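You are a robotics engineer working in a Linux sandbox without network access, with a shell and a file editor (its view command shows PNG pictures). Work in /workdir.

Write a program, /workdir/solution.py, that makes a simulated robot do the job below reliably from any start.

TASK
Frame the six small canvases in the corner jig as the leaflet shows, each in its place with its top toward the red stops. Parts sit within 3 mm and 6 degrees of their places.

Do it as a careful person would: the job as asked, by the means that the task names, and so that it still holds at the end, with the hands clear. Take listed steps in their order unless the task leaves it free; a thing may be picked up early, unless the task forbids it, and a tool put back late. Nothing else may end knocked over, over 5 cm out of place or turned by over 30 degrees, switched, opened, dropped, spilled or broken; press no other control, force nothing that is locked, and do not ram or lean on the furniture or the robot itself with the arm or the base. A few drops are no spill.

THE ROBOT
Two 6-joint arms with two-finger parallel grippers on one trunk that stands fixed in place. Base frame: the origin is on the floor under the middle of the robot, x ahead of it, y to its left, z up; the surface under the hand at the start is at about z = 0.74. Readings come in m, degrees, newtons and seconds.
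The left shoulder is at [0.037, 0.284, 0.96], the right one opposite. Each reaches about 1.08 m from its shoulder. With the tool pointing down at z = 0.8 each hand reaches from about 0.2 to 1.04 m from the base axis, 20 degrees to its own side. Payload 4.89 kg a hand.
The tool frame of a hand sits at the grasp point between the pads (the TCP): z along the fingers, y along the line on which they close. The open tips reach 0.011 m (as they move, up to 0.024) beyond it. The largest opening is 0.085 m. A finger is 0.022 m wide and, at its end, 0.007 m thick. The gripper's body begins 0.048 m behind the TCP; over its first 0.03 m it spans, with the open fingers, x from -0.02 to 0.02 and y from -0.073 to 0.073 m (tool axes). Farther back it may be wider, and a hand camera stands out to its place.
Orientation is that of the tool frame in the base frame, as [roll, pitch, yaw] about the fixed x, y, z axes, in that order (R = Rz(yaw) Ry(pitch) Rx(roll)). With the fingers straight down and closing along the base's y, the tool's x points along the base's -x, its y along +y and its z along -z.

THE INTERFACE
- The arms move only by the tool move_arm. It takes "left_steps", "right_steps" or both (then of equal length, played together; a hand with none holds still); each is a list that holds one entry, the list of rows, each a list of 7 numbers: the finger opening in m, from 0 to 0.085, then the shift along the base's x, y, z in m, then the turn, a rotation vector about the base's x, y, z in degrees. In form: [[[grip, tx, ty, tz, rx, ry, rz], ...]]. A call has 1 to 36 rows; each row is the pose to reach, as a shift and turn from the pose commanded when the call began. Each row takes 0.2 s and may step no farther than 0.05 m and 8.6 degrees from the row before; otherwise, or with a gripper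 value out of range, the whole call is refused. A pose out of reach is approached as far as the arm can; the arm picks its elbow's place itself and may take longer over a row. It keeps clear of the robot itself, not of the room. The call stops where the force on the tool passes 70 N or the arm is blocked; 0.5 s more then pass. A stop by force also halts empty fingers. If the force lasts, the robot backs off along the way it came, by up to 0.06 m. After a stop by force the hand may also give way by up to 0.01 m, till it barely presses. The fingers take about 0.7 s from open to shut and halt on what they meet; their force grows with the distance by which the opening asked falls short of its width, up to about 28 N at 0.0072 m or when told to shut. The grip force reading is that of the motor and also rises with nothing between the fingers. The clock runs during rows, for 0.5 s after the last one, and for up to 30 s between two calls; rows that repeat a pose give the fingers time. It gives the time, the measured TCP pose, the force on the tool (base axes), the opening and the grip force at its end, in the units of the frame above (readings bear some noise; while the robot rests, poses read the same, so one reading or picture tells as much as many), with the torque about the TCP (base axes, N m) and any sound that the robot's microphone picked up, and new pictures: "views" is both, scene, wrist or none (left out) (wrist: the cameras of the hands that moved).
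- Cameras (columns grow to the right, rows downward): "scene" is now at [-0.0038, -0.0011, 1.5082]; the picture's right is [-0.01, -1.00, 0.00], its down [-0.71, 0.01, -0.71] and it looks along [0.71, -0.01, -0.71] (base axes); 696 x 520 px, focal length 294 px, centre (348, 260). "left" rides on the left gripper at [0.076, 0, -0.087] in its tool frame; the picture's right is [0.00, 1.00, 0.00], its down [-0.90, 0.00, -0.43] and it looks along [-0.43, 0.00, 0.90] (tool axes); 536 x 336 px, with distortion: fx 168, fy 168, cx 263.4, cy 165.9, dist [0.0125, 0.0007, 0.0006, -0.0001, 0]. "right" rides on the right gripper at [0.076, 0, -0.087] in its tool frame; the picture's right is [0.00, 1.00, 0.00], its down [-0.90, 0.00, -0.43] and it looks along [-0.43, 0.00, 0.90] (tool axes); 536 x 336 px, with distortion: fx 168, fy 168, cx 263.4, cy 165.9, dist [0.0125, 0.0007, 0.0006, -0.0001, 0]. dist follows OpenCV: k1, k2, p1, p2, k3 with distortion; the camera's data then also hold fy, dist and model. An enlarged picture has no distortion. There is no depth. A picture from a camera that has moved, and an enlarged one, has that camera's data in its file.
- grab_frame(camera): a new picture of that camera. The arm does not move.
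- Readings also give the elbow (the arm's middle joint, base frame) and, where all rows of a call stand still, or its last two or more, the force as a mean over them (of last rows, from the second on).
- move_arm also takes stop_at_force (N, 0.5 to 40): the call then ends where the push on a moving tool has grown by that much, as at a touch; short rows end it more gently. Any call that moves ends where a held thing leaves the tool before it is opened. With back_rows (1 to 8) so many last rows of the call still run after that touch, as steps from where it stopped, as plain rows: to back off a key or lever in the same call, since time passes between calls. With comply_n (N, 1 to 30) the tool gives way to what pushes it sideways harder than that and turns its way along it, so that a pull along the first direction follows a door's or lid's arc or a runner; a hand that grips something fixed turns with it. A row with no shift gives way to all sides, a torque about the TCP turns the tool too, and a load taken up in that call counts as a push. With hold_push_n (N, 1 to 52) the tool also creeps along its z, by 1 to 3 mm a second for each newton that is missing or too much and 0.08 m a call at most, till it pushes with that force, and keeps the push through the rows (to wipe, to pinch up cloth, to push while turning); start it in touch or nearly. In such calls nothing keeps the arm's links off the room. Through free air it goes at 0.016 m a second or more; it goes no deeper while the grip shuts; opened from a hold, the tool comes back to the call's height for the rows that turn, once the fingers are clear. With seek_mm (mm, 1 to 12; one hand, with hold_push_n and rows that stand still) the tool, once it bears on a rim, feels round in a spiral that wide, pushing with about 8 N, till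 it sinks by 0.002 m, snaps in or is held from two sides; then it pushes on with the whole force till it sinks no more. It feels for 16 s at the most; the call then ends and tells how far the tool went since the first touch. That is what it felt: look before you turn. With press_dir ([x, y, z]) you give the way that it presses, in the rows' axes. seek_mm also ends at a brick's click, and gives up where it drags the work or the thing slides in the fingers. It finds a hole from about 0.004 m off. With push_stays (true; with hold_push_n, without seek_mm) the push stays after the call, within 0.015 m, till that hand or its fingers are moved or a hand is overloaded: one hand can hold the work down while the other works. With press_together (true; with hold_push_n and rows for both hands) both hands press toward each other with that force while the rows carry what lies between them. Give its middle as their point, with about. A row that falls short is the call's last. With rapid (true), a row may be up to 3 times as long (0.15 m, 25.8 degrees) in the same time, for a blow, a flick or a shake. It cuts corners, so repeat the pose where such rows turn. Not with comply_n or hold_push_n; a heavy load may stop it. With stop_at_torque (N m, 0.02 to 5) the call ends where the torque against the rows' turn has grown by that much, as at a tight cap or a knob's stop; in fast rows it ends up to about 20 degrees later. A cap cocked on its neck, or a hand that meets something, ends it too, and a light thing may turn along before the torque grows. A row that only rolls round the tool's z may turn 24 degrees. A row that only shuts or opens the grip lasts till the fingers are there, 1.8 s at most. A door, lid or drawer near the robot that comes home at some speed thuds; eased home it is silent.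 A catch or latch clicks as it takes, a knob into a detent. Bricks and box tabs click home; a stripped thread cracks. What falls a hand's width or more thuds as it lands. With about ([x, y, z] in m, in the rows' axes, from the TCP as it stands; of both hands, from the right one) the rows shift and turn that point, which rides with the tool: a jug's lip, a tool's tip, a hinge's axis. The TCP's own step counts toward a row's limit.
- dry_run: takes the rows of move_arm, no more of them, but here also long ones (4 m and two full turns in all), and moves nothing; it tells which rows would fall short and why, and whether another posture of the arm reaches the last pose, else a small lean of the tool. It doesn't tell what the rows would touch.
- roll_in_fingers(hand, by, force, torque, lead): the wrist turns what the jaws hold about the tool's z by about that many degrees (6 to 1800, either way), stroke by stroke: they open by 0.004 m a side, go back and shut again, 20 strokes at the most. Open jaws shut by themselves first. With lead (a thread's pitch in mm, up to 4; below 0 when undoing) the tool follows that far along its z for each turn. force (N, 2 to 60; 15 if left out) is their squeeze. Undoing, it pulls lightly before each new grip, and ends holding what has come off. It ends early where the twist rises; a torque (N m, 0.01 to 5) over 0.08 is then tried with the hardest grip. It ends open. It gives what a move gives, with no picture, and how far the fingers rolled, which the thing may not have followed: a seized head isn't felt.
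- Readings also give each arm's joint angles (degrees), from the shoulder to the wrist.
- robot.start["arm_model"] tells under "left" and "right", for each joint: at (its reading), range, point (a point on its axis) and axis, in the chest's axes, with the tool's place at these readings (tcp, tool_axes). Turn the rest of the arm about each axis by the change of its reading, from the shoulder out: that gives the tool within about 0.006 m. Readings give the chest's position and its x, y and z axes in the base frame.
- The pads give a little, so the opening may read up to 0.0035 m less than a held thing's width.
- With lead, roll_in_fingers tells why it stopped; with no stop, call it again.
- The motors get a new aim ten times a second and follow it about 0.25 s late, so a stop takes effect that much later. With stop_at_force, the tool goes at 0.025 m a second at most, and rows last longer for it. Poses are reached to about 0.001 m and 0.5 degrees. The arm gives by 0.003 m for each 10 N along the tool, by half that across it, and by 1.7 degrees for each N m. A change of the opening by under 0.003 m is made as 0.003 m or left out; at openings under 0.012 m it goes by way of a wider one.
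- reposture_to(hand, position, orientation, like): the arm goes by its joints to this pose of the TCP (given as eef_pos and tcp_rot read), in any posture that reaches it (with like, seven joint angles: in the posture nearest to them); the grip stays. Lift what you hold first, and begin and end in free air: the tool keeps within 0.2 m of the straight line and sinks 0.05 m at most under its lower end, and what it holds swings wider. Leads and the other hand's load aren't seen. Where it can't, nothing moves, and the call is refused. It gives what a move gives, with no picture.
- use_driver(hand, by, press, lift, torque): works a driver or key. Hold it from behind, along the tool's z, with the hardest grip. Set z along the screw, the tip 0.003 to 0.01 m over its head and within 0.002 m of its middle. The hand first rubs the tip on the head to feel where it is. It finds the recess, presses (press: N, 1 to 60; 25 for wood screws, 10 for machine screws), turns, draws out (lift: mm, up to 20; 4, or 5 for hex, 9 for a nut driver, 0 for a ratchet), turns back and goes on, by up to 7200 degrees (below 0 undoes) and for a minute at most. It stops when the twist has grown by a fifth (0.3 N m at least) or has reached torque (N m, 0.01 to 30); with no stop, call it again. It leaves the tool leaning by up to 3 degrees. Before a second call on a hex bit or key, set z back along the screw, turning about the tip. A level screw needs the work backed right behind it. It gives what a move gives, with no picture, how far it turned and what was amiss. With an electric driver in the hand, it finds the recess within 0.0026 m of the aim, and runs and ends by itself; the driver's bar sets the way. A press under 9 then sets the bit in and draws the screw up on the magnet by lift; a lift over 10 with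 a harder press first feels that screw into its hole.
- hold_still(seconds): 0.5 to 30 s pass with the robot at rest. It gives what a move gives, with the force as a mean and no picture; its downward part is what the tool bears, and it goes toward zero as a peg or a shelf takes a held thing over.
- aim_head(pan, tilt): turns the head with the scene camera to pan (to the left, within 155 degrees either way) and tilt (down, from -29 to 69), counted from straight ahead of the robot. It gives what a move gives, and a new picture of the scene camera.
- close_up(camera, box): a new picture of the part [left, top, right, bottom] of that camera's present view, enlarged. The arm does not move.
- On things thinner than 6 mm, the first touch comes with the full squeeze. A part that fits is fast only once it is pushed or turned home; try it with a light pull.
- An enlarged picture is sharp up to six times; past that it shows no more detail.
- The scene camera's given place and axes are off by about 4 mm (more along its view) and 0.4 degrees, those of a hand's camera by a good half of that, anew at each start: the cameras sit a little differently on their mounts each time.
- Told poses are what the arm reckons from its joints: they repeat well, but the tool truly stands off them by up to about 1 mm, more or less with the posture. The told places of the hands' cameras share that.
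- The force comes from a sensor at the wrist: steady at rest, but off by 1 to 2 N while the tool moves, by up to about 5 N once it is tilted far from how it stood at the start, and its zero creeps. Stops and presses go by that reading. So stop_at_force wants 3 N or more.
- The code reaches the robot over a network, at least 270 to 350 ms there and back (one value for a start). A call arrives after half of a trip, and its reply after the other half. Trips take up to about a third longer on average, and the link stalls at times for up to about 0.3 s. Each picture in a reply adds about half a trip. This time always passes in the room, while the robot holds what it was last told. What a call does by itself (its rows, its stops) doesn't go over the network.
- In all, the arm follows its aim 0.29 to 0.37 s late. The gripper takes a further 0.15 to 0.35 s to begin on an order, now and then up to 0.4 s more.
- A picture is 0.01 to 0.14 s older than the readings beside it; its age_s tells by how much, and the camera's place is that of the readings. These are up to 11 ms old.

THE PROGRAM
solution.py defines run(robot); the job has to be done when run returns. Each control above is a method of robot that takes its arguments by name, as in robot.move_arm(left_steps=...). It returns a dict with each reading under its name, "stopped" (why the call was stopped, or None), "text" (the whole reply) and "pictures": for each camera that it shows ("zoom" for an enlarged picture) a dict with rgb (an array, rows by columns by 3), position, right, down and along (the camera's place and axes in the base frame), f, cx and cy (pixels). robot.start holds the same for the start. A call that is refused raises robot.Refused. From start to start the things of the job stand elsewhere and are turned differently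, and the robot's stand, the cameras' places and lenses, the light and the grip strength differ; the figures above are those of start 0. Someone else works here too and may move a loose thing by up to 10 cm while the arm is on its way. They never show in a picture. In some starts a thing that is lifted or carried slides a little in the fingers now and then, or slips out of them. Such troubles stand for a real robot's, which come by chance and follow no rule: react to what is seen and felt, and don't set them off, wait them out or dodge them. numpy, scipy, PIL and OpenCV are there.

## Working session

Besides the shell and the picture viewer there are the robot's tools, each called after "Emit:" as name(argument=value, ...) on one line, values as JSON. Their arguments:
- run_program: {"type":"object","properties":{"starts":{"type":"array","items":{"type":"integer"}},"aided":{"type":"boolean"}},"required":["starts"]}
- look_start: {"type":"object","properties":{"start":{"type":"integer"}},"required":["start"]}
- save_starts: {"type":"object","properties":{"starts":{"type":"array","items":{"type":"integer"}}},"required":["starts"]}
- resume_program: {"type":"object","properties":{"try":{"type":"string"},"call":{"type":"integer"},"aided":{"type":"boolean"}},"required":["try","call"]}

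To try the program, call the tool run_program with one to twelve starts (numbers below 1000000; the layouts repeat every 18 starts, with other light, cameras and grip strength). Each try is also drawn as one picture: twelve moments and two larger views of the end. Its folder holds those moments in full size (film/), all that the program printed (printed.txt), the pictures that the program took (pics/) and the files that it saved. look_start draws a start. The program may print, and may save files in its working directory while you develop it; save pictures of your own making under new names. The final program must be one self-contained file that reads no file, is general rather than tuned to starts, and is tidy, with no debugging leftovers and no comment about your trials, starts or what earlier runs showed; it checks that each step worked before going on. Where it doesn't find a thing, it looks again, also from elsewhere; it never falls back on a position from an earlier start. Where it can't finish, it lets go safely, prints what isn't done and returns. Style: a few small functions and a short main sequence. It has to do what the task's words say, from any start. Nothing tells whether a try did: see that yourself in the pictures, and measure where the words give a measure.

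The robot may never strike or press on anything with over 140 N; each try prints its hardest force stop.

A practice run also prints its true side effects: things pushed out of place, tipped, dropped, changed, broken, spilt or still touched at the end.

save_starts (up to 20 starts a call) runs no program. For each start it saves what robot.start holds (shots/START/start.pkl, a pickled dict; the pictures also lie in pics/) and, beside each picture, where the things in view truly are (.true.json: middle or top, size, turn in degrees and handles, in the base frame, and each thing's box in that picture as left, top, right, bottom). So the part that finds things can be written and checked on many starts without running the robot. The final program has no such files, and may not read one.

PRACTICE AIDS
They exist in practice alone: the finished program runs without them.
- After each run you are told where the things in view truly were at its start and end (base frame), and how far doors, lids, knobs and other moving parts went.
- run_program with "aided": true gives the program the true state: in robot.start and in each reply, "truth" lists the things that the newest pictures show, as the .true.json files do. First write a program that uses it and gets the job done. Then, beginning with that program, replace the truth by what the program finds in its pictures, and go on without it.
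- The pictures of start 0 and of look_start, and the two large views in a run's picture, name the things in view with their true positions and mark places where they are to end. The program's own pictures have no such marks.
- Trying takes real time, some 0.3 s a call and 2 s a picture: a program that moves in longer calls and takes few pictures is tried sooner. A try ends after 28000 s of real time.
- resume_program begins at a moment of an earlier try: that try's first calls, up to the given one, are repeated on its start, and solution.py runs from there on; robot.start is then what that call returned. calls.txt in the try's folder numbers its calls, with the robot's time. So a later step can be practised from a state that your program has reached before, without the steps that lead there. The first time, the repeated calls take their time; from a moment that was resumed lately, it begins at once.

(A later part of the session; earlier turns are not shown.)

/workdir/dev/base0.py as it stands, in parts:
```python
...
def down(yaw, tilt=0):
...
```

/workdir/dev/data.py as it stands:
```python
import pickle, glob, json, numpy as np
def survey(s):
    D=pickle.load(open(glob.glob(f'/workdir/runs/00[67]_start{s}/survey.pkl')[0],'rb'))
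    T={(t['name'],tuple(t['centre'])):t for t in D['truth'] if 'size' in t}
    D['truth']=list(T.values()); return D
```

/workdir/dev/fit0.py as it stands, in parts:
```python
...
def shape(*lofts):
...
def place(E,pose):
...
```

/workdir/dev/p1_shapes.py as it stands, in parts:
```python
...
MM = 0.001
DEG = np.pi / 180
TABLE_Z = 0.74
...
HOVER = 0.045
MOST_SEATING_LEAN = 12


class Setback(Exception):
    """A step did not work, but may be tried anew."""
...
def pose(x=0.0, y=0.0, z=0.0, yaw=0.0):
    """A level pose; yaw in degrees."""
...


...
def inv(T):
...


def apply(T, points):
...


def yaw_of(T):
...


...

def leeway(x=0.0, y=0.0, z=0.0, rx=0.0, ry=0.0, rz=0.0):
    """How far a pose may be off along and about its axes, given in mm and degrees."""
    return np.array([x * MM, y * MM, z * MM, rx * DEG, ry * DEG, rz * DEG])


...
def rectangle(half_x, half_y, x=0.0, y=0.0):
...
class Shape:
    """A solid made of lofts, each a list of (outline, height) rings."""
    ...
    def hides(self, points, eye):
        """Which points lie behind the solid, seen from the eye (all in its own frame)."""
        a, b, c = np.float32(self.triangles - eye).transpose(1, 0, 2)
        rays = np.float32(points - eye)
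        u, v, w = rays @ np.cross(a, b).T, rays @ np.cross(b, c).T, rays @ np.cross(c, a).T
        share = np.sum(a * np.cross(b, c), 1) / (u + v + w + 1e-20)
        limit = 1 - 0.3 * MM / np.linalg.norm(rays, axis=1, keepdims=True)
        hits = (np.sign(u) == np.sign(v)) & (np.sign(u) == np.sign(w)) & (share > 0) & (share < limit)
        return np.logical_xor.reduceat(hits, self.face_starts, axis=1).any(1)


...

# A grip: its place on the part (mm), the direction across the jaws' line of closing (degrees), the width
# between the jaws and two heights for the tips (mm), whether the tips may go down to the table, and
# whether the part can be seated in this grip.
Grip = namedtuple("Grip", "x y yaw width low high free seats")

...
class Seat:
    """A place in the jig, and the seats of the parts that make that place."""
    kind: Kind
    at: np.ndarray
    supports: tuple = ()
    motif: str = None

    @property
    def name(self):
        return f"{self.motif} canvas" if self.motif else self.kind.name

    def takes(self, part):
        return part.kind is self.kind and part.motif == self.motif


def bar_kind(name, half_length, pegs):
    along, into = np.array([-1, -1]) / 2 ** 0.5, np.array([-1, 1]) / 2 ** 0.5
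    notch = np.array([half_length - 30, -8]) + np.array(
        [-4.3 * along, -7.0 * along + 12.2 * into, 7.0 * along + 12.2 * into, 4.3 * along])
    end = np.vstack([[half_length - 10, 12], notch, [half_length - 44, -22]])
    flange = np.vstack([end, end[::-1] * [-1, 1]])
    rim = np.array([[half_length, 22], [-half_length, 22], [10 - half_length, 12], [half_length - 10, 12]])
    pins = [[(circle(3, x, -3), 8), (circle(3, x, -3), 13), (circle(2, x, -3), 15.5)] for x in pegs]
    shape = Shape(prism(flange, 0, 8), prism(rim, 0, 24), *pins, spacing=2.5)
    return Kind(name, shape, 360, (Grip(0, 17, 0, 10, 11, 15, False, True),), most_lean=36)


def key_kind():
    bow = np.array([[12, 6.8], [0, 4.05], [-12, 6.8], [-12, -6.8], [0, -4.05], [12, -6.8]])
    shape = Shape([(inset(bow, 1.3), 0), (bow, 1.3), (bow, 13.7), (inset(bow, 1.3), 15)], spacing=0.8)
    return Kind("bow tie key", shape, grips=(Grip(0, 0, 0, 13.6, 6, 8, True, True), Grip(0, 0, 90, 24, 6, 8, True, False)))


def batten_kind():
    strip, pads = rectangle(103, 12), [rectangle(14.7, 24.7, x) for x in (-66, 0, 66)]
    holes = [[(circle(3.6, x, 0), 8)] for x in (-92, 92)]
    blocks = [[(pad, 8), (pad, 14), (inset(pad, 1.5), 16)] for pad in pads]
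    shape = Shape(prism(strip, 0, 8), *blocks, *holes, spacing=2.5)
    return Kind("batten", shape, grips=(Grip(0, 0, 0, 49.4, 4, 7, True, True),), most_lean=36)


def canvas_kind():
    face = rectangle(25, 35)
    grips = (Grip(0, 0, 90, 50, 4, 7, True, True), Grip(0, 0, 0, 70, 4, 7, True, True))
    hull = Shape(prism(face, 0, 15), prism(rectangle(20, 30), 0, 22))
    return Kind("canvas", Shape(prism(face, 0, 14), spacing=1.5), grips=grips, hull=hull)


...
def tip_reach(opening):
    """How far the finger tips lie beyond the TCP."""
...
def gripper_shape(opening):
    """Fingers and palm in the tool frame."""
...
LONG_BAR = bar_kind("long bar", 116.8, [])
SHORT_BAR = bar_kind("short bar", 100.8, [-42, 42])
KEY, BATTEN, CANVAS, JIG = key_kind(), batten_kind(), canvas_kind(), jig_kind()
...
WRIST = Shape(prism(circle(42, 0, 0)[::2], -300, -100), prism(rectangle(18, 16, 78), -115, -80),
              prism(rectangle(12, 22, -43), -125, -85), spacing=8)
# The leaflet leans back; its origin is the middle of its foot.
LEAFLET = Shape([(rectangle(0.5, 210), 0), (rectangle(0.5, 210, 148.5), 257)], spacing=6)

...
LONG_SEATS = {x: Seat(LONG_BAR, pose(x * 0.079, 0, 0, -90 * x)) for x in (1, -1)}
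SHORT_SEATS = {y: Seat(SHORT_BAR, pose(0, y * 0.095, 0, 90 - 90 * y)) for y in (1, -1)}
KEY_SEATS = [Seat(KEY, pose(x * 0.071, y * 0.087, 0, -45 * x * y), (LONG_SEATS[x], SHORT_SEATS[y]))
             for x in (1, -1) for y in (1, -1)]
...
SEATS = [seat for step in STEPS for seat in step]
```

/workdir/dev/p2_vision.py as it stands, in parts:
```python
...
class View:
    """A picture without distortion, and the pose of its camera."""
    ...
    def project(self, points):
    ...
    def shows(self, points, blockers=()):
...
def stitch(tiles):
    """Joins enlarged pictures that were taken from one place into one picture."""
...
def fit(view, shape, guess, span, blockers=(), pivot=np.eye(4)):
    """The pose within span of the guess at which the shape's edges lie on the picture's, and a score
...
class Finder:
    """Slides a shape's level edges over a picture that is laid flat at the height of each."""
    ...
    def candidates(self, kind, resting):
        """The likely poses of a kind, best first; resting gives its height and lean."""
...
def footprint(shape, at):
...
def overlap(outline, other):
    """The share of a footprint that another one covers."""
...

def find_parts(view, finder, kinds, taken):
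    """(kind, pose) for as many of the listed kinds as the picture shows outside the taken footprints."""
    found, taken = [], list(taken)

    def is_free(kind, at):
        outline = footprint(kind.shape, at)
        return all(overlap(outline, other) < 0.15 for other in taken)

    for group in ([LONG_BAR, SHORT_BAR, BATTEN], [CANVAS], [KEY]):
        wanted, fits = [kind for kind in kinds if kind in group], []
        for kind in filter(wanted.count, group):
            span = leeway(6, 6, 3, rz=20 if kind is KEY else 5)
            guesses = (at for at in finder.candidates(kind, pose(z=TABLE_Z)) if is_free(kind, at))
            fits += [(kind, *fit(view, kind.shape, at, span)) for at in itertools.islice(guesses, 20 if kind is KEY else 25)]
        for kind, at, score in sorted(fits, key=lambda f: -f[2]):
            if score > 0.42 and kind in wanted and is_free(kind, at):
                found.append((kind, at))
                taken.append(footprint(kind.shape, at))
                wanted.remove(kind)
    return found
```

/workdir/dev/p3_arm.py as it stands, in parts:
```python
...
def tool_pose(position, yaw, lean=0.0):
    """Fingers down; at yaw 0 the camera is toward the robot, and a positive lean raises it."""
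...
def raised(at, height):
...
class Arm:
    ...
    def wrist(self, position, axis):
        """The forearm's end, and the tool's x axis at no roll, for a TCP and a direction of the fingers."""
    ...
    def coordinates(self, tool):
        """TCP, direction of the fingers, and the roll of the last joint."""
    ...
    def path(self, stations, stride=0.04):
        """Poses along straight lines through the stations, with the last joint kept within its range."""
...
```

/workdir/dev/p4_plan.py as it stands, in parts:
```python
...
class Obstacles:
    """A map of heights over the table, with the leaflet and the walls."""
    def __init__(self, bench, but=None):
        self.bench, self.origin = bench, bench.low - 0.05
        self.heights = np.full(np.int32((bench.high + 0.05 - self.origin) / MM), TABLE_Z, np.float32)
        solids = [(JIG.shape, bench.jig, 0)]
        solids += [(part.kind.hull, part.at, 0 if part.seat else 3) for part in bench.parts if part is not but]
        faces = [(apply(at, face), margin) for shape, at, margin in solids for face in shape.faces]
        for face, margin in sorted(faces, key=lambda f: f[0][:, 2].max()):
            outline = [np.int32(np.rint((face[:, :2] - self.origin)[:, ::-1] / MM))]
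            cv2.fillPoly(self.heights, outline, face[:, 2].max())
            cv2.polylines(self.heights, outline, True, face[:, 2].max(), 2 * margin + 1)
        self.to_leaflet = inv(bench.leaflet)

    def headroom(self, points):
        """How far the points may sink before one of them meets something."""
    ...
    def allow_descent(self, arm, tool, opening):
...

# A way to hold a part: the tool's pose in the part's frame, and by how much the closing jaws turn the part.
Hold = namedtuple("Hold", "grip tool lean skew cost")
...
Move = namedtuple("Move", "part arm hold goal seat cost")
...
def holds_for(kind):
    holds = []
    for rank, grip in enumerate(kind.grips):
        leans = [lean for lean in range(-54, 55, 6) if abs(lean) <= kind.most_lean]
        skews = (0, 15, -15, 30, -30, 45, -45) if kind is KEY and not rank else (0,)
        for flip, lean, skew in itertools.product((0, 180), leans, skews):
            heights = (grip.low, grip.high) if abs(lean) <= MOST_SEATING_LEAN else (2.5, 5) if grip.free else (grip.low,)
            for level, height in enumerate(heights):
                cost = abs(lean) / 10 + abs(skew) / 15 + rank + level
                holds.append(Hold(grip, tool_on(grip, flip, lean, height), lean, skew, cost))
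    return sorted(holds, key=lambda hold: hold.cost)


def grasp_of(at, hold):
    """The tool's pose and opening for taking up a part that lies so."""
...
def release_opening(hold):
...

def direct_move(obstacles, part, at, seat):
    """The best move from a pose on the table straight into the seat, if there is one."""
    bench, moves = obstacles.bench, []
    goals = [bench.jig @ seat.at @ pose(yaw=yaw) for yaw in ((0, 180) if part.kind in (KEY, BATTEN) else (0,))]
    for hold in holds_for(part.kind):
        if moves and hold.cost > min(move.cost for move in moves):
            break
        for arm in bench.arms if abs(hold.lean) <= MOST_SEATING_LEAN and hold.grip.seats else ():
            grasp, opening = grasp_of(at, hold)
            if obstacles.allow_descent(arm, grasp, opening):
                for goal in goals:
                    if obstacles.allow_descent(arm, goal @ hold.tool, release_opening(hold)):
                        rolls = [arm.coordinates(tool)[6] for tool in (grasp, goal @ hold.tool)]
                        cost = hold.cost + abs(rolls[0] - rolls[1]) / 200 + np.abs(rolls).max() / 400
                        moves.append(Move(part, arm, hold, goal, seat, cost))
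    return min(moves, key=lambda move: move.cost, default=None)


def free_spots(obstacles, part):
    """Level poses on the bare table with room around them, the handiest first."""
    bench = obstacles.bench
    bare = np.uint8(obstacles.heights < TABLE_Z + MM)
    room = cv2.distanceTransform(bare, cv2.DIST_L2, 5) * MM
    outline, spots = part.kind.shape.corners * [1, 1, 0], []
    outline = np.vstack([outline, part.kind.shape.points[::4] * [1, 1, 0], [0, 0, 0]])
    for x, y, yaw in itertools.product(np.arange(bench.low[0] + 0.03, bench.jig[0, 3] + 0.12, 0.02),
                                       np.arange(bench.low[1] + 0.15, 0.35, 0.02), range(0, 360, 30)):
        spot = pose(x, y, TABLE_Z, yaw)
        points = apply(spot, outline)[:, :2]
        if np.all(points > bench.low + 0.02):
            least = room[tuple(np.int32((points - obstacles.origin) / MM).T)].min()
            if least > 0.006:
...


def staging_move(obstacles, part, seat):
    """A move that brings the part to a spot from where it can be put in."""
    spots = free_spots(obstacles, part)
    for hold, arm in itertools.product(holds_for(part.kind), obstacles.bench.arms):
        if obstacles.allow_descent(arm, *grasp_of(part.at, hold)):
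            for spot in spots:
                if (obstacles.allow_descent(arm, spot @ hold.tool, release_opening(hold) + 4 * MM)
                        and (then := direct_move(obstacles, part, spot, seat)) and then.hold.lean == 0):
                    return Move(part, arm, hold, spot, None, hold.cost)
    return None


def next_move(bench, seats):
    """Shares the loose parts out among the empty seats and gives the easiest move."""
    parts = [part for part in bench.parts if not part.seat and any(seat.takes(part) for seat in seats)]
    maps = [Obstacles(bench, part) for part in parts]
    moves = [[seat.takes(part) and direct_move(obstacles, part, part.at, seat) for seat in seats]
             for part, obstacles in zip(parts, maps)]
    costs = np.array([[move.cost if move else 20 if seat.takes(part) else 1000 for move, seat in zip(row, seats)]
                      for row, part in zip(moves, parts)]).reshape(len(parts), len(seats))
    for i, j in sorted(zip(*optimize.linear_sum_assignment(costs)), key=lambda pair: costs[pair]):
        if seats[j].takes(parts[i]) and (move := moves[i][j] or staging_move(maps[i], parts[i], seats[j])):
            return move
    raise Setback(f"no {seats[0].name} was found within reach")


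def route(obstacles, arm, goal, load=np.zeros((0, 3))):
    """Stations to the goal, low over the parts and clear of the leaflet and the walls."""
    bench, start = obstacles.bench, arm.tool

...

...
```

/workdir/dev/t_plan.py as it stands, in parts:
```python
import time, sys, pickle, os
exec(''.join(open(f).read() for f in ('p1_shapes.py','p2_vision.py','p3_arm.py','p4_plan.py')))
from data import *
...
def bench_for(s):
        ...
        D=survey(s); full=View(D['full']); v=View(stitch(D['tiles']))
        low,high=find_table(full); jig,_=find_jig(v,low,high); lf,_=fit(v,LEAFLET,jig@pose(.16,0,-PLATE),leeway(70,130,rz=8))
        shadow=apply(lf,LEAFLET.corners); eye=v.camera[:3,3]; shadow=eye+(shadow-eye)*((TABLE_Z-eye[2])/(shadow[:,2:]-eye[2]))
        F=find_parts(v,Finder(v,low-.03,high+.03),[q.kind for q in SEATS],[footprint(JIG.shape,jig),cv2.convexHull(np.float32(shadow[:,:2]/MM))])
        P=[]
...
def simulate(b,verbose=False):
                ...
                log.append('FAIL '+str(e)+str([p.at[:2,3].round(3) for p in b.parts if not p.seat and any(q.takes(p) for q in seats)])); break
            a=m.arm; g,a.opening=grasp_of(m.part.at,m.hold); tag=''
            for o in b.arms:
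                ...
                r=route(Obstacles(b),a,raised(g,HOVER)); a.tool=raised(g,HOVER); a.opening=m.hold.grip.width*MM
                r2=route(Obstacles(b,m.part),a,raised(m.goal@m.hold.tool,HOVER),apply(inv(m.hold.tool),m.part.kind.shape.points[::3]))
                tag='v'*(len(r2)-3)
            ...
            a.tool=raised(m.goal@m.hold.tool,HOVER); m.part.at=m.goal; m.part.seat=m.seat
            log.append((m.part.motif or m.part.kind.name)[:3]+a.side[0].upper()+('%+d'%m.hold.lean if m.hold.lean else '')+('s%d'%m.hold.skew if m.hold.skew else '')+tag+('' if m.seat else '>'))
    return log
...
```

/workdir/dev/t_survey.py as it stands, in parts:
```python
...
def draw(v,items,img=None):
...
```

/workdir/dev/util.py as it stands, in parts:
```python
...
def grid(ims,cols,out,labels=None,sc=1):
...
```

```bash
cd /workdir/dev; python3 - <<'EOF'
s=open('p1_shapes.py').read()
s=s.replace("MOST_SEATING_LEAN = 12\n","")
s=s.replace('''    """A place in the jig, and the seats of the parts that make that place."""
    kind: Kind
    at: np.ndarray
    supports: tuple = ()
    motif: str = None
''','''    """A place in the jig, the seats of the parts that make that place, and how far above it the jaws let go."""
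    kind: Kind
    at: np.ndarray
    supports: tuple = ()
    motif: str = None
    drop: float = 0.0
''')
s=s.replace("(LONG_SEATS[x], SHORT_SEATS[y]))","(LONG_SEATS[x], SHORT_SEATS[y]), drop=4 * MM)")
s=s.replace("13.6, 6, 8, True, True), Grip(0, 0, 90, 24, 6, 8","13.6, 7, 8, True, True), Grip(0, 0, 90, 24, 7, 8")
s=s.replace('''def leeway(''','''def cross(a, b):
    return np.array([a[1] * b[2] - a[2] * b[1], a[2] * b[0] - a[0] * b[2], a[0] * b[1] - a[1] * b[0]])


def leeway(''')
open('p1_shapes.py','w').write(s)
s=open('p3_arm.py').read()
s=s.replace("np.cross(","cross(")
open('p3_arm.py','w').write(s)
s=open('p4_plan.py').read()
s=s.replace("            cv2.polylines(self.heights, outline, True, face[:, 2].max(), 2 * margin + 1)\n","            if margin:\n                cv2.polylines(self.heights, outline, True, face[:, 2].max(), 2 * margin)\n")
s=s.replace("heights = (grip.low, grip.high) if abs(lean) <= MOST_SEATING_LEAN else (2.5, 5) if grip.free else (grip.low,)","heights = (2.5, 5) if lean and grip.free else (grip.low, grip.high)")
a=s.index('def direct_move'); b=s.index('def free_spots')
s=s[:a]+'''def seating_moves(obstacles, part, seat):
    """The moves by which an upright hand could put the part in, wherever it lies now."""
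    bench = obstacles.bench
    goals = [bench.jig @ seat.at @ pose(yaw=yaw) for yaw in ((0, 180) if part.kind in (KEY, BATTEN) else (0,))]
    holds = [hold for hold in holds_for(part.kind) if hold.grip.seats and not hold.lean and not hold.skew]
    return [Move(part, arm, hold, goal, seat, hold.cost) for arm, hold, goal in itertools.product(bench.arms, holds, goals)
            if obstacles.allow_descent(arm, raised(goal, seat.drop) @ hold.tool, release_opening(hold))]


def best_from(obstacles, at, moves):
    """The easiest of the moves that can begin with the part at this pose."""
    best = None
    for move in moves:
        grasp, opening = grasp_of(at, move.hold)
        if obstacles.allow_descent(move.arm, grasp, opening):
            rolls = np.array([move.arm.coordinates(tool)[6] for tool in (grasp, move.goal @ move.hold.tool)])
            cost = move.cost + np.ptp(rolls) / 200 + np.abs(rolls).max() / 400
            if not best or cost < best.cost:
                best = move._replace(cost=cost)
    return best


'''+s[b:]
a=s.index('def staging_move'); b=s.index('def route')
s=s[:a]+'''def staging_move(obstacles, part, seat):
    """A move that brings the part to a spot from where it can be put in."""
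    onward = seating_moves(obstacles, part, seat)
    spots = (spot for spot in free_spots(obstacles, part) if best_from(obstacles, spot, onward))
    spots = list(itertools.islice(spots, 300)) if onward else []
    for hold, arm in itertools.product(holds_for(part.kind), obstacles.bench.arms):
        if obstacles.allow_descent(arm, *grasp_of(part.at, hold)):
            for spot in spots:
                if obstacles.allow_descent(arm, spot @ hold.tool, release_opening(hold) + 4 * MM):
                    return Move(part, arm, hold, spot, None, hold.cost)
    return None


def next_move(bench, seats):
    """Shares the loose parts out among the empty seats and gives the easiest move."""
    parts = [part for part in bench.parts if not part.seat and any(seat.takes(part) for seat in seats)]
    maps, moves = [Obstacles(bench, part) for part in parts], {}
    costs = np.full((len(parts), len(seats)), 1000.0)
    for (i, part), (j, seat) in itertools.product(enumerate(parts), enumerate(seats)):
        if seat.takes(part):
            move = moves[i, j] = best_from(maps[i], part.at, seating_moves(maps[i], part, seat))
            costs[i, j] = move.cost if move else 20
    for i, j in sorted(zip(*optimize.linear_sum_assignment(costs)), key=lambda pair: costs[pair]):
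        if (i, j) in moves and (move := moves[i, j] or staging_move(maps[i], parts[i], seats[j])):
            return move
    raise Setback(f"no {seats[0].name} was found within reach")


'''+s[b:]
open('p4_plan.py','w').write(s)
s=open('t_plan.py').read()
s=s.replace("raised(m.goal@m.hold.tool,HOVER)","raised(m.goal@m.hold.tool,HOVER)")
open('t_plan.py','w').write(s)
EOF
export OMP_NUM_THREADS=1 OPENBLAS_NUM_THREADS=1; (timeout 500 python3 t_plan.py 0 1 2 3 4 5 6 7 8 > /tmp/a.txt 2>&1 &  timeout 500 python3 t_plan.py 9 10 11 12 13 14 15 16 17 > /tmp/b.txt 2>&1; wait); cat /tmp/a.txt /tmp/b.txt
```

```text
0 10 leaf 0.177 lonR lonL shoR shoR bowL bowR bowL bowR-18> bowR batL FAIL no batten was found within reach[array([ 0.716, -0.46 ])] zebR ladL-6> ladR danR-24> danR knoL leoL ginR-6> ginR
1 5 leaf 0.178 lonL lonR shoR shoR bowR bowL bowR bowR batR batL ladR zebR danR-24> danR knoLv leoL ginR-18> ginR
2 9 leaf 0.16 lonR lonR shoR shoR bowL bowL bowR+30s15> bowR bowR+42> bowR batL FAIL no batten was found within reach[array([ 0.659, -0.465])] zebR ladL> ladR danR-30> danR knoL leoL FAIL no ginkgo canvas was found within reach[array([ 0.983, -0.386])]
3 10 leaf 0.163 lonR lonL shoR shoR bowR bowL-18> bowL bowR-30> bowR FAIL no bow tie key was found within reach[array([ 0.913, -0.21 ])] batL FAIL no batten was found within reach[array([ 0.699, -0.463])] zebR ladL-30> ladR danR-30> danR leoL knoL ginR+24v> ginR
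4 5 leaf 0.182 lonL lonL shoR shoR bowR bowR bowL bowR-24> bowL batL batR-30> batR ladL zebR danR-30> danR knoL leoL ginR+18> ginR
5 10 leaf 0.18 lonL lonR shoR shoL bowL bowR+24> bowR bowR-24> bowR bowL+12> bowR batL FAIL no batten was found within reach[array([ 0.732, -0.525])] ladR zebR FAIL no dandelion canvas was found within reach[array([ 1.011, -0.516])] leoL knoL> knoR ginR-18> ginR
6 10 leaf 0.172 lonL lonR shoR shoL bowL bowR bowR+18s-15> bowR bowR+36> bowR batL FAIL no batten was found within reach[array([ 0.692, -0.481])] zebR danR+12> danR ladL> ladR knoR leoL-24v> leoL ginR-6> ginR
7 9 leaf 0.189 lonL lonR shoR shoR bowR bowR+30> bowR bowR+24> bowR bowL+18> bowL batL FAIL no batten was found within reach[array([ 0.629, -0.507])] zebR danR ladLv ginRv knoL leoL
8 10 leaf 0.163 lonR lonL shoR shoL bowR bowR bowL bowR+24> bowR batL batR+6> batR danR-24> danR ladL-12> ladR FAIL no zebra canvas was found within reach[array([ 0.919, -0.401])] knoR leoL ginR-36> ginR
9 11 leaf 0.193 lonL lonR shoR shoR bowL bowL bowR-36> bowR bowR+24> bowR batL FAIL no batten was found within reach[array([ 0.708, -0.454])] zebR-24> zebR ladL-18> ladR FAIL no dandelion canvas was found within reach[array([ 1.042, -0.499])] leoL knoL ginR
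10 9 leaf 0.165 lonL lonR shoR shoL bowL bowL bowL bowR batL FAIL no batten was found within reach[array([ 0.653, -0.522])] danR zebR-6> zebR ladL> ladR leoL knoL ginR-12> ginR
11 10 leaf 0.181 lonL lonR shoL shoR bowR bowL bowL+6> bowL bowR+12> bowR batL FAIL no batten was found within reach[array([ 0.625, -0.477])] zebR ladL danR+30> danR knoL leoL ginR+6> ginR
12 6 leaf 0.182 lonR lonL shoR shoR bowL bowL bowR+30> bowR bowR+30> bowR batL batR zebR ladL> ladR danR-30> danR knoL leoL ginR-6> ginR
13 9 leaf 0.144 lonL lonR shoR shoR bowL bowR-36s-15> bowR bowR-30> bowR bowL> bowR batL FAIL no batten was found within reach[array([ 0.746, -0.52 ])] zebR+18> zebR ladL+18> ladR danR-24> danR ginR leoL knoL> knoR
14 7 leaf 0.173 lonL lonR shoR shoR bowL bowL bowR FAIL no bow tie key was found within reach[array([ 0.779, -0.374])] batR batL ladR danR-18> danR zebR-12v> zebR leoL knoL ginR+12> ginR
15 6 leaf 0.166 lonL lonR shoR shoR bowL bowR bowR+24> bowR bowR+24s-15> bowR batL FAIL no batten was found within reach[array([ 0.679, -0.451])] danR ladL zebRv ginR knoL leoL
16 10 leaf 0.164 lonL lonR shoR shoR bowL bowR bowL FAIL no bow tie key was found within reach[array([ 0.813, -0.549])] batL FAIL no batten was found within reach[array([ 0.696, -0.445])] ladL> ladR danR+24> danR zebR-6> zebR knoL ginR-6> ginR leoL+42> leoL
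17 8 leaf 0.169 lonL lonL shoL shoR bowL bowL bowR-12s-15> bowL bowR+30s-15> bowR batR FAIL no batten was found within reach[array([ 0.609, -0.445])] ladL zebR danR-24> danR leoL knoL ginR-24> ginR
```

```bash
cd /workdir/dev; sed -i 's/grips=(Grip(0, 0, 0, 49.4, 4, 7, True, True),), most_lean=36)/most_lean=36,\n                grips=(Grip(0, 0, 0, 49.4, 4, 7, True, True), Grip(0, 0, 90, 29.4, 9, 10, False, True)))/' p1_shapes.py; cat > /tmp/t3.py <<'EOF'
import sys; sys.path.insert(0,'/workdir/dev')
exec(open('t_plan.py').read().split("if __name__")[0])
for s,xy in ((2,(.983,-.386)),(5,(1.011,-.516)),(8,(.919,-.401)),(9,(1.042,-.499)),(16,(.813,-.549)),(14,(.779,-.374)),(3,(.913,-.21))):
    b=bench_for(s); p=min(b.parts,key=lambda p:np.linalg.norm(p.at[:2,3]-xy)); a=b.arms[1]
    b.parts=[q for q in b.parts if q.kind in ((CANVAS,) if p.kind is CANVAS else (CANVAS,KEY,BATTEN))]
    o=Obstacles(b,p); rows=[]
    for h in holds_for(p.kind):
        g,op=grasp_of(p.at,h); f=a.wrist(g[:3,3],g[:3,2])[0]; g2=raised(g,HOVER); f2=a.wrist(g2[:3,3],g2[:3,2])[0]
        m=[a.REACH-max(np.linalg.norm(f-a.base),np.linalg.norm(f2-a.base)),(168-abs(a.coordinates(g)[6]))/1000,f[1]-b.low[1]-.046,f[2]-.84,max(-.5,o.headroom(apply(g,gripper_shape(round(op,3)).points))-.0015),max(-.5,o.headroom(apply(g,WRIST.points))-.0015)]
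        rows.append((min(m),h.grip.width,h.lean,h.skew,round(a.coordinates(g)[6]),np.round(np.array(m)*1000).tolist()))
    rows.sort(key=lambda r:-r[0])
    t=min(survey(s)['truth'],key=lambda t:np.linalg.norm(p.at[:2,3]-t['centre'][:2]))
    print(s,p.kind.name,p.at[:2,3].round(3),round(yaw_of(p.at)),'low',b.low.round(3),'high',b.high.round(3),'leaf',b.leaflet[:2,3].round(3),t['name'],t['centre'])
    for r in rows[:4]: print('    ',r[1:])
EOF
python3 /tmp/t3.py; python3 -c "
from data import *
for s in (3,14): print([(t['centre']) for t in survey(s)['truth'] if 'key' in t['name']])
print([ (t['f'],t['rgb'].shape) for t in survey(3)['tiles']])"
```

```text
2 canvas [ 0.983 -0.386] -15 low [ 0.507 -0.577] high [1.101 0.599] leaf [ 0.876 -0.097] ginkgo canvas [0.982, -0.389, 0.748]
     (50, -6, 0, -83, [-3.0, 85.0, 8.0, 163.0, 3.0, 70.0])
     (50, -6, 0, -83, [-3.0, 85.0, 8.0, 166.0, 6.0, 73.0])
     (50, 0, 0, -81, [-11.0, 87.0, 30.0, 167.0, 5.0, 81.0])
     (50, 0, 0, -81, [-11.0, 87.0, 30.0, 170.0, 8.0, 84.0])
5 canvas [ 1.011 -0.516] 179 low [ 0.543 -0.633] high [1.119 0.599] leaf [ 0.933 -0.164] dandelion canvas [1.028, -0.512, 0.751]
     (70, 24, 0, 166, [53.0, 2.0, -26.0, 102.0, 4.0, 52.0])
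     (70, -24, 0, -14, [53.0, 154.0, -26.0, 102.0, 4.0, 31.0])
     (70, 24, 0, 166, [53.0, 2.0, -26.0, 104.0, 6.0, 55.0])
     (70, -24, 0, -14, [53.0, 154.0, -26.0, 104.0, 6.0, 33.0])
8 canvas [ 0.919 -0.401] 173 low [ 0.505 -0.581] high [1.101 0.599] leaf [ 0.876 -0.135] zebra canvas [0.922, -0.401, 0.748]
     (50, -6, 0, -92, [58.0, 76.0, -1.0, 165.0, 3.0, 23.0])
     (50, -6, 0, -92, [57.0, 76.0, -1.0, 168.0, 6.0, 26.0])
     (50, 6, 0, 88, [57.0, 80.0, -1.0, 168.0, 6.0, -18.0])
     (50, 6, 0, 88, [58.0, 80.0, -1.0, 165.0, 3.0, -21.0])
9 canvas [ 1.042 -0.499] -89 low [ 0.555 -0.569] high [1.147 0.599] leaf [ 0.957 -0.103] dandelion canvas [1.046, -0.507, 0.751]
     (70, -30, 0, 83, [-66.0, 85.0, 30.0, 124.0, 4.0, 37.0])
     (70, 30, 0, -97, [-66.0, 71.0, 30.0, 124.0, 4.0, 37.0])
     (70, -30, 0, 83, [-66.0, 85.0, 30.0, 127.0, 6.0, 39.0])
     (70, 30, 0, -97, [-66.0, 71.0, 30.0, 127.0, 6.0, 39.0])
16 bow tie key [ 0.813 -0.549] 50 low [ 0.573 -0.577] high [1.177 0.599] leaf [ 0.942 -0.063] bow tie key [0.806, -0.554, 0.747]
     (13.6, 36, 45, -106, [177.0, 62.0, 22.0, 108.0, 5.0, 56.0])
     (13.6, -36, 45, 74, [177.0, 94.0, 22.0, 108.0, 5.0, 36.0])
     (13.6, 42, 45, -106, [178.0, 62.0, 40.0, 90.0, 5.0, 45.0])
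     (13.6, -42, 45, 74, [178.0, 94.0, 40.0, 90.0, 5.0, 22.0])
14 bow tie key [ 0.779 -0.374] 93 low [ 0.403 -0.679] high [0.981 0.599] leaf [ 0.785 -0.213] bow tie key [0.706, -0.402, 0.747]
     (24, 48, 0, 171, [352.0, -3.0, 138.0, 15.0, -11.0, 41.0])
     (24, -48, 0, -9, [352.0, 159.0, 138.0, 15.0, -11.0, 8.0])
     (24, 54, 0, 172, [355.0, -4.0, 136.0, -12.0, -8.0, 30.0])
     (24, -54, 0, -8, [355.0, 160.0, 136.0, -12.0, -8.0, -6.0])
3 bow tie key [ 0.913 -0.21 ] 82 low [ 0.555 -0.577] high [1.139 0.599] leaf [ 0.924 -0.102] bow tie key [0.863, -0.306, 0.747]
     (24, 54, 0, -169, [179.0, -1.0, 216.0, -11.0, -10.0, 22.0])
     (24, 48, 0, -168, [177.0, -0.0, 213.0, 16.0, -13.0, 33.0])
     (24, -48, 0, 12, [177.0, 156.0, 213.0, 16.0, -13.0, -0.0])
     (24, 54, 0, -169, [179.0, -1.0, 216.0, -14.0, -12.0, 19.0])
[[0.863, -0.306, 0.747], [0.995, 0.187, 0.747], [0.597, 0.234, 0.747]]
[[0.706, -0.402, 0.747], [0.424, -0.555, 0.747], [0.849, 0.089, 0.747], [0.548, 0.283, 0.747]]
[(1174.8, (520, 696, 3)), (1174.8, (520, 696, 3)), (1174.8, (520, 696, 3)), (1174.8, (520, 696, 3)), (1174.8, (520, 696, 3)), (1174.8, (520, 696, 3))]
```

```bash
cd /workdir/dev; cat > /tmp/t4.py <<'EOF'
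import sys; sys.path.insert(0,'/workdir/dev')
exec(open('t_plan.py').read().split("if __name__")[0])
from util import *
exec('def draw'+open('t_survey.py').read().split('def draw')[1].split("if __name__")[0])
ims=[]
for s in (3,14):
    b=bench_for(s); v=View(stitch(survey(s)['tiles']))
    img=draw(v,[(LEAFLET,b.leaflet,(255,0,255))]+[(p.kind.shape,p.at,(0,255,0)) for p in b.parts if p.kind is KEY])
    x,y=v.project(b.leaflet[:3,3]).astype(int); ims.append(img[max(0,y-380):y+250,x-450:x+400])
grid(ims,2,'/tmp/g.png',sc=.95)
EOF
python3 /tmp/t4.py
```

```text
(no output)
```

View /tmp/g.png

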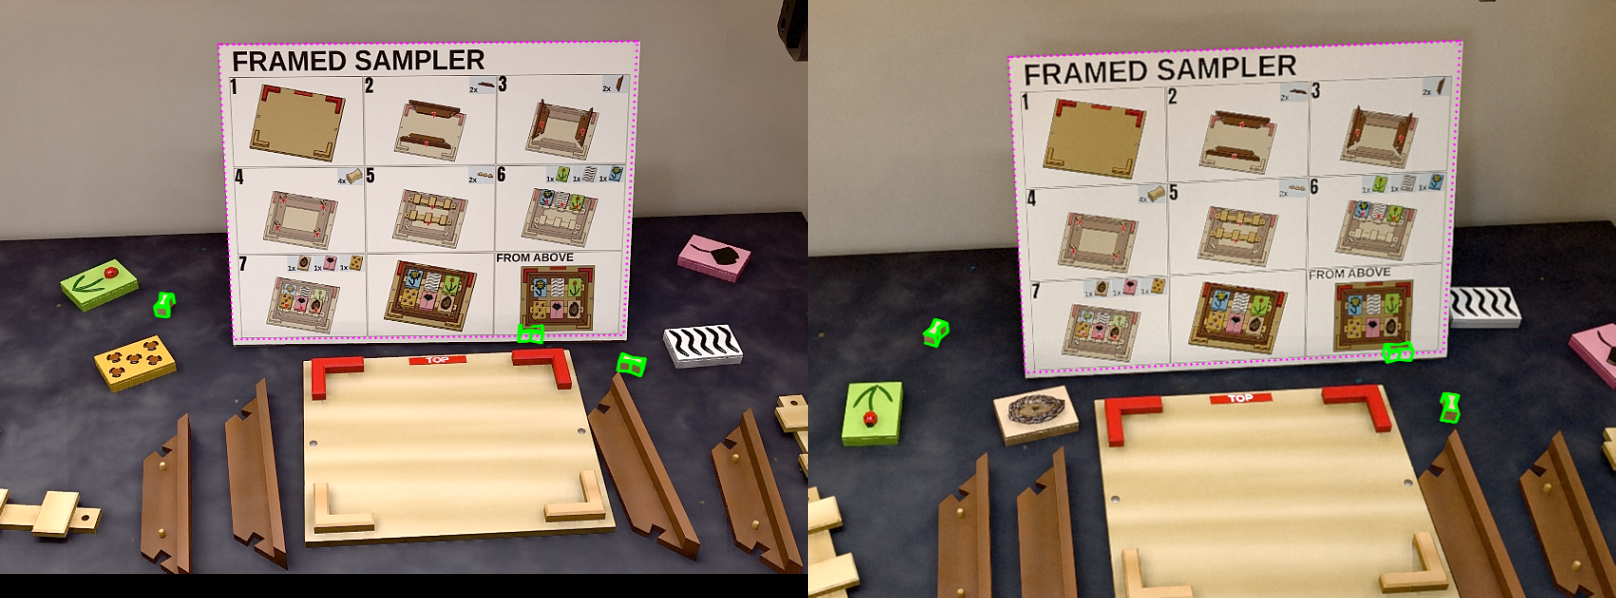

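```bash
cd /workdir/dev; cat > /tmp/t4.py <<'EOF'
import sys; sys.path.insert(0,'/workdir/dev')
exec(open('t_plan.py').read().split("if __name__")[0])
B=[(bench_for(s),View(stitch(survey(s)['tiles']))) for s in (0,3,14,9,7)]
res=[]
for w,h,ang in itertools.product((208,210,212,214),(297,302,307,312),(26,28,30,32)):
    sh=Shape([(rectangle(0.3,w),0),(rectangle(0.3,w,h*np.sin(ang*DEG)),h*np.cos(ang*DEG))],spacing=6)
    F=[fit(v,sh,b.leaflet@pose(-.008),leeway(15,8,rz=2)) for b,v in B]
    res.append((np.mean([f[1] for f in F]).round(3),w,h,ang,[round((inv(b.jig)@f[0])[0,3],3) for f,(b,v) in zip(F,B)]))
for r in sorted(res)[::-1][:8]: print(r)
EOF
python3 /tmp/t4.py
```

```text
(np.float64(0.742), 212, 297, 32, [np.float64(0.18), np.float64(0.164), np.float64(0.173), np.float64(0.196), np.float64(0.189)])
(np.float64(0.742), 208, 297, 32, [np.float64(0.18), np.float64(0.164), np.float64(0.173), np.float64(0.196), np.float64(0.189)])
(np.float64(0.741), 214, 297, 32, [np.float64(0.179), np.float64(0.164), np.float64(0.173), np.float64(0.196), np.float64(0.189)])
(np.float64(0.724), 210, 297, 32, [np.float64(0.18), np.float64(0.164), np.float64(0.173), np.float64(0.196), np.float64(0.189)])
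(np.float64(0.716), 210, 302, 28, [np.float64(0.163), np.float64(0.149), np.float64(0.161), np.float64(0.179), np.float64(0.177)])
(np.float64(0.714), 212, 302, 30, [np.float64(0.165), np.float64(0.15), np.float64(0.161), np.float64(0.181), np.float64(0.177)])
(np.float64(0.713), 210, 302, 30, [np.float64(0.165), np.float64(0.15), np.float64(0.161), np.float64(0.181), np.float64(0.177)])
(np.float64(0.701), 212, 302, 28, [np.float64(0.163), np.float64(0.148), np.float64(0.161), np.float64(0.179), np.float64(0.177)])
```

```bash
cd /workdir/dev; python3 - <<'EOF'
s=open('p1_shapes.py').read()
s=s.replace("(rectangle(0.5, 210, 148.5), 257)","(rectangle(0.5, 210, 151), 262)")
s=s.replace('''# A grip: its place on the part (mm), the direction across the jaws' line of closing (degrees), the width
# between the jaws and two heights for the tips (mm), whether the tips may go down to the table, and
# whether the part can be seated in this grip.
Grip = namedtuple("Grip", "x y yaw width low high free seats")''','''# A grip: its place across the part (mm), the direction across the jaws' line of closing (degrees), the
# width between the jaws (mm), the tips' height (mm) for seating the part (None if it cannot be seated
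# so) and at the lowest, and how far the jaws may stand askew to the part's sides (degrees).
Grip = namedtuple("Grip", "y yaw width height lowest skew")''')
s=s.replace("(Grip(0, 17, 0, 10, 11, 15, False, True),)","(Grip(17, 0, 10, 11, 10, 0),)")
s=s.replace("(Grip(0, 0, 0, 13.6, 7, 8, True, True), Grip(0, 0, 90, 24, 7, 8, True, False))","(Grip(0, 0, 13.6, 7, 2.5, 50), Grip(0, 90, 24, None, 2.5, 10))")
s=s.replace('''most_lean=36,
                grips=(Grip(0, 0, 0, 49.4, 4, 7, True, True), Grip(0, 0, 90, 29.4, 9, 10, False, True)))''','''grips=(Grip(0, 0, 49.4, 4, 2.5, 10), Grip(0, 90, 29.4, 9.2, 9, 0)), most_lean=36)''')
s=s.replace("(Grip(0, 0, 90, 50, 4, 7, True, True), Grip(0, 0, 0, 70, 4, 7, True, True))","(Grip(0, 90, 50, 4, 2.5, 30), Grip(0, 0, 70, 4, 2.5, 10))")
open('p1_shapes.py','w').write(s)

s=open('p4_plan.py').read()
a=s.index('# A way to hold'); b=s.index('def seating_moves')
s=s[:a]+'''# A way to hold a part: the tool's pose in the part's frame, and the opening with which the jaws come down.
Hold = namedtuple("Hold", "grip tool opening skew seats cost")
# A part's next move: to its seat or, without one, to a spot from where it can be put in.
Move = namedtuple("Move", "part arm hold goal seat cost")


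def tool_on(grip, yaw, lean, height):
    """The tool's pose in the part's frame, with the lowest corner of the tips at that height."""
    tool, tip = tool_pose((0, 0, 0), yaw, lean), tip_reach(grip.width * MM)
    corners = apply(tool, [[x * MM, 0, tip - z * MM] for x, z in ((7.7, 0), (-7.7, 0), (11, 3.2), (-11, 3.2))])
    middle = apply(tool, [-np.clip(lean / 6, -6, 6) * MM, 0, tip - 3 * MM])
    return pose(-middle[0], grip.y * MM - middle[1], height * MM - corners[:, 2].min()) @ tool


@functools.lru_cache(maxsize=None)
def holds_for(kind):
    """All ways to hold a kind of part, the surest first."""
    holds, leans = [], range(-kind.most_lean, kind.most_lean + 1, 3)
    for rank, grip in enumerate(kind.grips):
        for skew in range(-grip.skew, grip.skew + 1, 10):
            along, across, z = apply(inv(pose(0, grip.y * MM, 0, grip.yaw + skew)), kind.shape.points).T / MM
            width = 2 * np.abs(across[(np.abs(along) < 15) & (np.abs(across) < 45) & (z > grip.lowest)]).max()
            for flip, lean in itertools.product((0, 180), leans):
                seats = bool(grip.height) and not lean and not skew
                tool = tool_on(grip, grip.yaw + skew + flip, lean, grip.height if seats else grip.lowest)
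                cost = rank + abs(lean) / 10 + abs(skew) / (15 if kind is KEY else 5)
                holds.append(Hold(grip, tool, min(width + 9, 85) * MM, skew, seats, cost))
    return sorted(holds, key=lambda hold: hold.cost)


def release_opening(hold):
    return (hold.grip.width + 4) * MM


'''+s[b:]
s=s.replace("if hold.grip.seats and not hold.lean and not hold.skew]","if hold.seats]")
s=s.replace('''        grasp, opening = grasp_of(at, move.hold)
        if obstacles.allow_descent(move.arm, grasp, opening):
            rolls = np.array([move.arm.coordinates(tool)[6] for tool in (grasp, move.goal @ move.hold.tool)])''','''        if obstacles.allow_descent(move.arm, at @ move.hold.tool, move.hold.opening):
            rolls = np.array([move.arm.coordinates(place @ move.hold.tool)[6] for place in (at, move.goal)])''')
s=s.replace("obstacles.allow_descent(arm, *grasp_of(part.at, hold))","obstacles.allow_descent(arm, part.at @ hold.tool, hold.opening)")
s=s.replace("spot @ hold.tool, release_opening(hold) + 4 * MM)","spot @ hold.tool, hold.opening)")
open('p4_plan.py','w').write(s)

s=open('p2_vision.py').read()
s=s.replace('''        return all(overlap(outline, other) < 0.15 for other in taken)
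''','''        return (all(overlap(outline, other) < 0.15 for other in taken)
                and view.shows(apply(at, kind.shape.corners)).mean() > 0.4)
''')
open('p2_vision.py','w').write(s)

s=open('t_plan.py').read()
s=s.replace("fit(v,LEAFLET","fit(full,LEAFLET")
a=s.index("        shadow=apply"); b=s.index("        P=[]")
s=s[:a]+"        v.blockers=[(LEAFLET,lf)]\n        F=find_parts(v,Finder(v,low-.03,high+.03),[q.kind for q in SEATS],[footprint(JIG.shape,jig)])\n"+s[b:]
s=s.replace("g,a.opening=grasp_of(m.part.at,m.hold)","g,a.opening=m.part.at@m.hold.tool,m.hold.opening; lean=round(np.arcsin(m.hold.tool[2,0])/DEG)")
s=s.replace("'%+d'%m.hold.lean if m.hold.lean","'%+d'%lean if lean")
open('t_plan.py','w').write(s)
EOF
rm /tmp/bench*.pkl; export OMP_NUM_THREADS=1 OPENBLAS_NUM_THREADS=1; (timeout 500 python3 t_plan.py 0 1 2 3 4 5 6 7 8 > /tmp/a.txt 2>&1 &  timeout 500 python3 t_plan.py 9 10 11 12 13 14 15 16 17 > /tmp/b.txt 2>&1; wait); cat /tmp/a.txt /tmp/b.txt
```

```text
0 5 leaf 0.166 lonR lonL shoR shoR bowL bowR bowL bowR-15> bowR batL batR+9> batR zebR ladL-6> ladR danR-24> danR knoL leoL ginR-3> ginR
1 3 leaf 0.169 lonL lonR shoR shoR bowR bowL bowR bowR batR batL ladR zebR danR-21> danR knoLv leoL ginR-18> ginR
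2 6 leaf 0.147 lonR lonR shoR shoR bowL bowL bowR+30s10> bowR bowR+42> bowR batL batR+9> batR zebR ladL> ladR danR-30> danR knoL leoL FAIL no ginkgo canvas was found within reach[]
3 6 leaf 0.151 lonR lonL shoR shoR bowL bowR bowL+12s-10> bowL bowR-27> bowR batL batR+9> batR zebR ladL-27> ladR danR-30> danR leoL knoL ginR+21v> ginR
4 5 leaf 0.171 lonL lonL shoR shoR bowR bowR bowL bowR-21> bowL batL batR+3> batR ladL zebR danR-27> danR knoL leoL ginR+15> ginR
5 8 leaf 0.169 lonL lonR shoR shoL bowL bowR+21> bowR bowR-24> bowR bowL-9> bowR batL batR+9> batR ladR zebR danR+27s20> danR leoL knoL> knoR ginR-15> ginR
6 9 leaf 0.149 lonL lonR shoR shoL bowL bowR bowR+18s-10> bowR bowR-33> bowR batL batR+9> batR danR+9> danR ladL> ladR FAIL no zebra canvas was found within reach[array([ 0.913, -0.226])] leoL-24v> leoL ginR-3> ginR FAIL no knot canvas was found within reach[]
7 5 leaf 0.176 lonL lonR shoR shoR bowR bowR+30> bowR bowR-21> bowR bowL-27> bowL batL batR+3> batR zebR ladLv FAIL no dandelion canvas was found within reach[] knoL leoL FAIL no ginkgo canvas was found within reach[]
8 7 leaf 0.15 lonR lonL shoR shoL bowR bowR bowL bowR+21> bowR batL batR+6> batR danR-21> danR ladL-9> ladR FAIL no zebra canvas was found within reach[array([ 0.883, -0.263]), array([ 0.919, -0.401])] knoR leoL FAIL no ginkgo canvas was found within reach[]
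9 8 leaf 0.178 lonL lonR shoR shoR bowL bowL bowR-33> bowR bowR+24> bowR batL batR+9> batR zebR-24> zebR danR-48s-30> danR FAIL no ladybird canvas was found within reach[array([0.992, 0.092])] leoL knoL ginR
10 5 leaf 0.15 lonL lonR shoR shoL bowL bowL bowL bowR batL batR+21> batR danR zebR-6> zebR ladL> ladR knoL FAIL no leopard canvas was found within reach[array([ 1.07 , -0.287]), array([ 0.999, -0.358])]
11 6 leaf 0.17 lonL lonR shoL shoR bowR bowL bowL+3> bowL bowR+12> bowR batL batR+15> batR zebR ladL danR+30> danR knoL leoL ginR+6> ginR
12 6 leaf 0.16 lonR lonL shoR shoR bowL bowL bowR-27> bowR bowR+27> bowR batL batR zebR ladL> ladR danR-30> danR knoL ginR-6> ginR FAIL no leopard canvas was found within reach[]
13 9 leaf 0.131 lonL lonR shoR shoR bowL bowR-33s-20NOROUTE> bowR bowR-30> bowR bowL> bowR batL batR-9> batR zebR+15v> zebR FAIL no dandelion canvas was found within reach[array([0.965, 0.026]), array([1.099, 0.032]), array([0.984, 0.124])] leoL knoL> knoR FAIL no ginkgo canvas was found within reach[]
14 5 leaf 0.162 lonL lonR shoR shoR bowL bowL bowR bowR batR batL ladR zebR-9v> zebR danR-15> danR leoL knoL ginR+9> ginR
15 5 leaf 0.158 lonL lonR shoR shoR bowL bowR bowR+21> bowR bowR+33> bowR batL batR+9> batR danR ladL zebRv ginR knoL leoL
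16 5 leaf 0.142 lonL lonR shoR shoR bowL bowR bowL FAIL no bow tie key was found within reach[array([ 0.813, -0.549])] batL batR+6> batR ladL> ladR danR+24> danR zebR-3> zebR knoL ginR-3> ginR leoL+42v> leoL
17 6 leaf 0.157 lonL lonL shoL shoR bowL bowL bowR+15> bowR bowR+39> bowR batR batR+3> batR ladL zebRv danR-21> danR leoL knoLv ginR-24> ginR
```

```bash
cd /workdir/dev; python3 - <<'EOF'
s=open('p1_shapes.py').read()
s=s.replace('''262)], spacing=6)
''','''262)], spacing=6)
LEAFLET_SHADE = Shape([(rectangle(0.5, 217, -6), -10), (rectangle(0.5, 217, 155), 269)], spacing=100)
''')
open('p1_shapes.py','w').write(s)
s=open('p2_vision.py').read()
a=s.index('def find_parts')
s=s[:a]+'''def find_parts(view, finder, kinds, taken):
    """(kind, pose) for as many of the listed kinds as the picture shows outside the taken footprints."""
    found, taken = [], list(taken)

    def share_shown(kind, at):
        outline = footprint(kind.shape, at)
        is_free = all(overlap(outline, other) < 0.15 for other in taken)
        return is_free and view.shows(apply(at, kind.shape.points[::3])).mean()

    for group in ([LONG_BAR, SHORT_BAR, BATTEN], [CANVAS], [KEY]):
        wanted, fits = [kind for kind in kinds if kind in group], []
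        for kind in filter(wanted.count, group):
            guesses = (at for at in finder.candidates(kind, pose(z=TABLE_Z)) if share_shown(kind, at) > 0.5)
            for guess in itertools.islice(guesses, 25):
                at, score = fit(view, kind.shape, guess, leeway(6, 6, 3, rz=20 if kind is KEY else 5))
                fits.append((kind, at, score * share_shown(kind, at) ** 0.5))
        for kind, at, score in sorted(fits, key=lambda f: -f[2]):
            if score > 0.42 and kind in wanted and share_shown(kind, at):
                found.append((kind, at))
                taken.append(footprint(kind.shape, at))
                wanted.remove(kind)
    return found
'''
open('p2_vision.py','w').write(s)
s=open('t_plan.py').read()
s=s.replace("v.blockers=[(LEAFLET,lf)]","v.blockers=[(LEAFLET_SHADE,lf)]")
open('t_plan.py','w').write(s)
EOF
rm /tmp/bench*.pkl; export OMP_NUM_THREADS=1 OPENBLAS_NUM_THREADS=1; (timeout 500 python3 t_plan.py 0 1 2 3 4 5 6 7 8 > /tmp/a.txt 2>&1 &  timeout 500 python3 t_plan.py 9 10 11 12 13 14 15 16 17 > /tmp/b.txt 2>&1; wait); cat /tmp/a.txt /tmp/b.txt | grep -E "FAIL|NOROUTE|rror"; python3 - <<'EOF'
exec(open('t_plan.py').read().split("if __name__")[0])
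for s in range(18):
    b=bench_for(s); T=survey(s)['truth']
    bad=[(p.kind.name,p.at[:2,3].round(3)) for p in b.parts if min(np.linalg.norm(p.at[:2,3]-t['centre'][:2]) for t in T if p.kind.name.split()[0] in t['name'])>.035]
    if bad or len(b.parts)!=16: print(s,len(b.parts),len(T),bad)
EOF
```

```text
13 10 leaf 0.131 lonL lonR shoR shoR bowL bowR-33s-20NOROUTE> bowR bowR-30> bowR bowL> bowR batL batR-9> batR zebR+15> zebR ladL+18> ladR danR-21> danR ginR leoL knoL> knoR
16 8 leaf 0.142 lonL lonR shoR shoR bowL bowR bowL FAIL no bow tie key was found within reach[array([ 0.813, -0.549])] batL batR+6> batR ladL> ladR danR+24> danR zebR-3> zebR knoL ginR-3> ginR leoL+42v> leoL
3 16 15 [('bow tie key', array([ 0.92 , -0.525]))]
8 16 15 [('bow tie key', array([ 0.816, -0.508]))]
```

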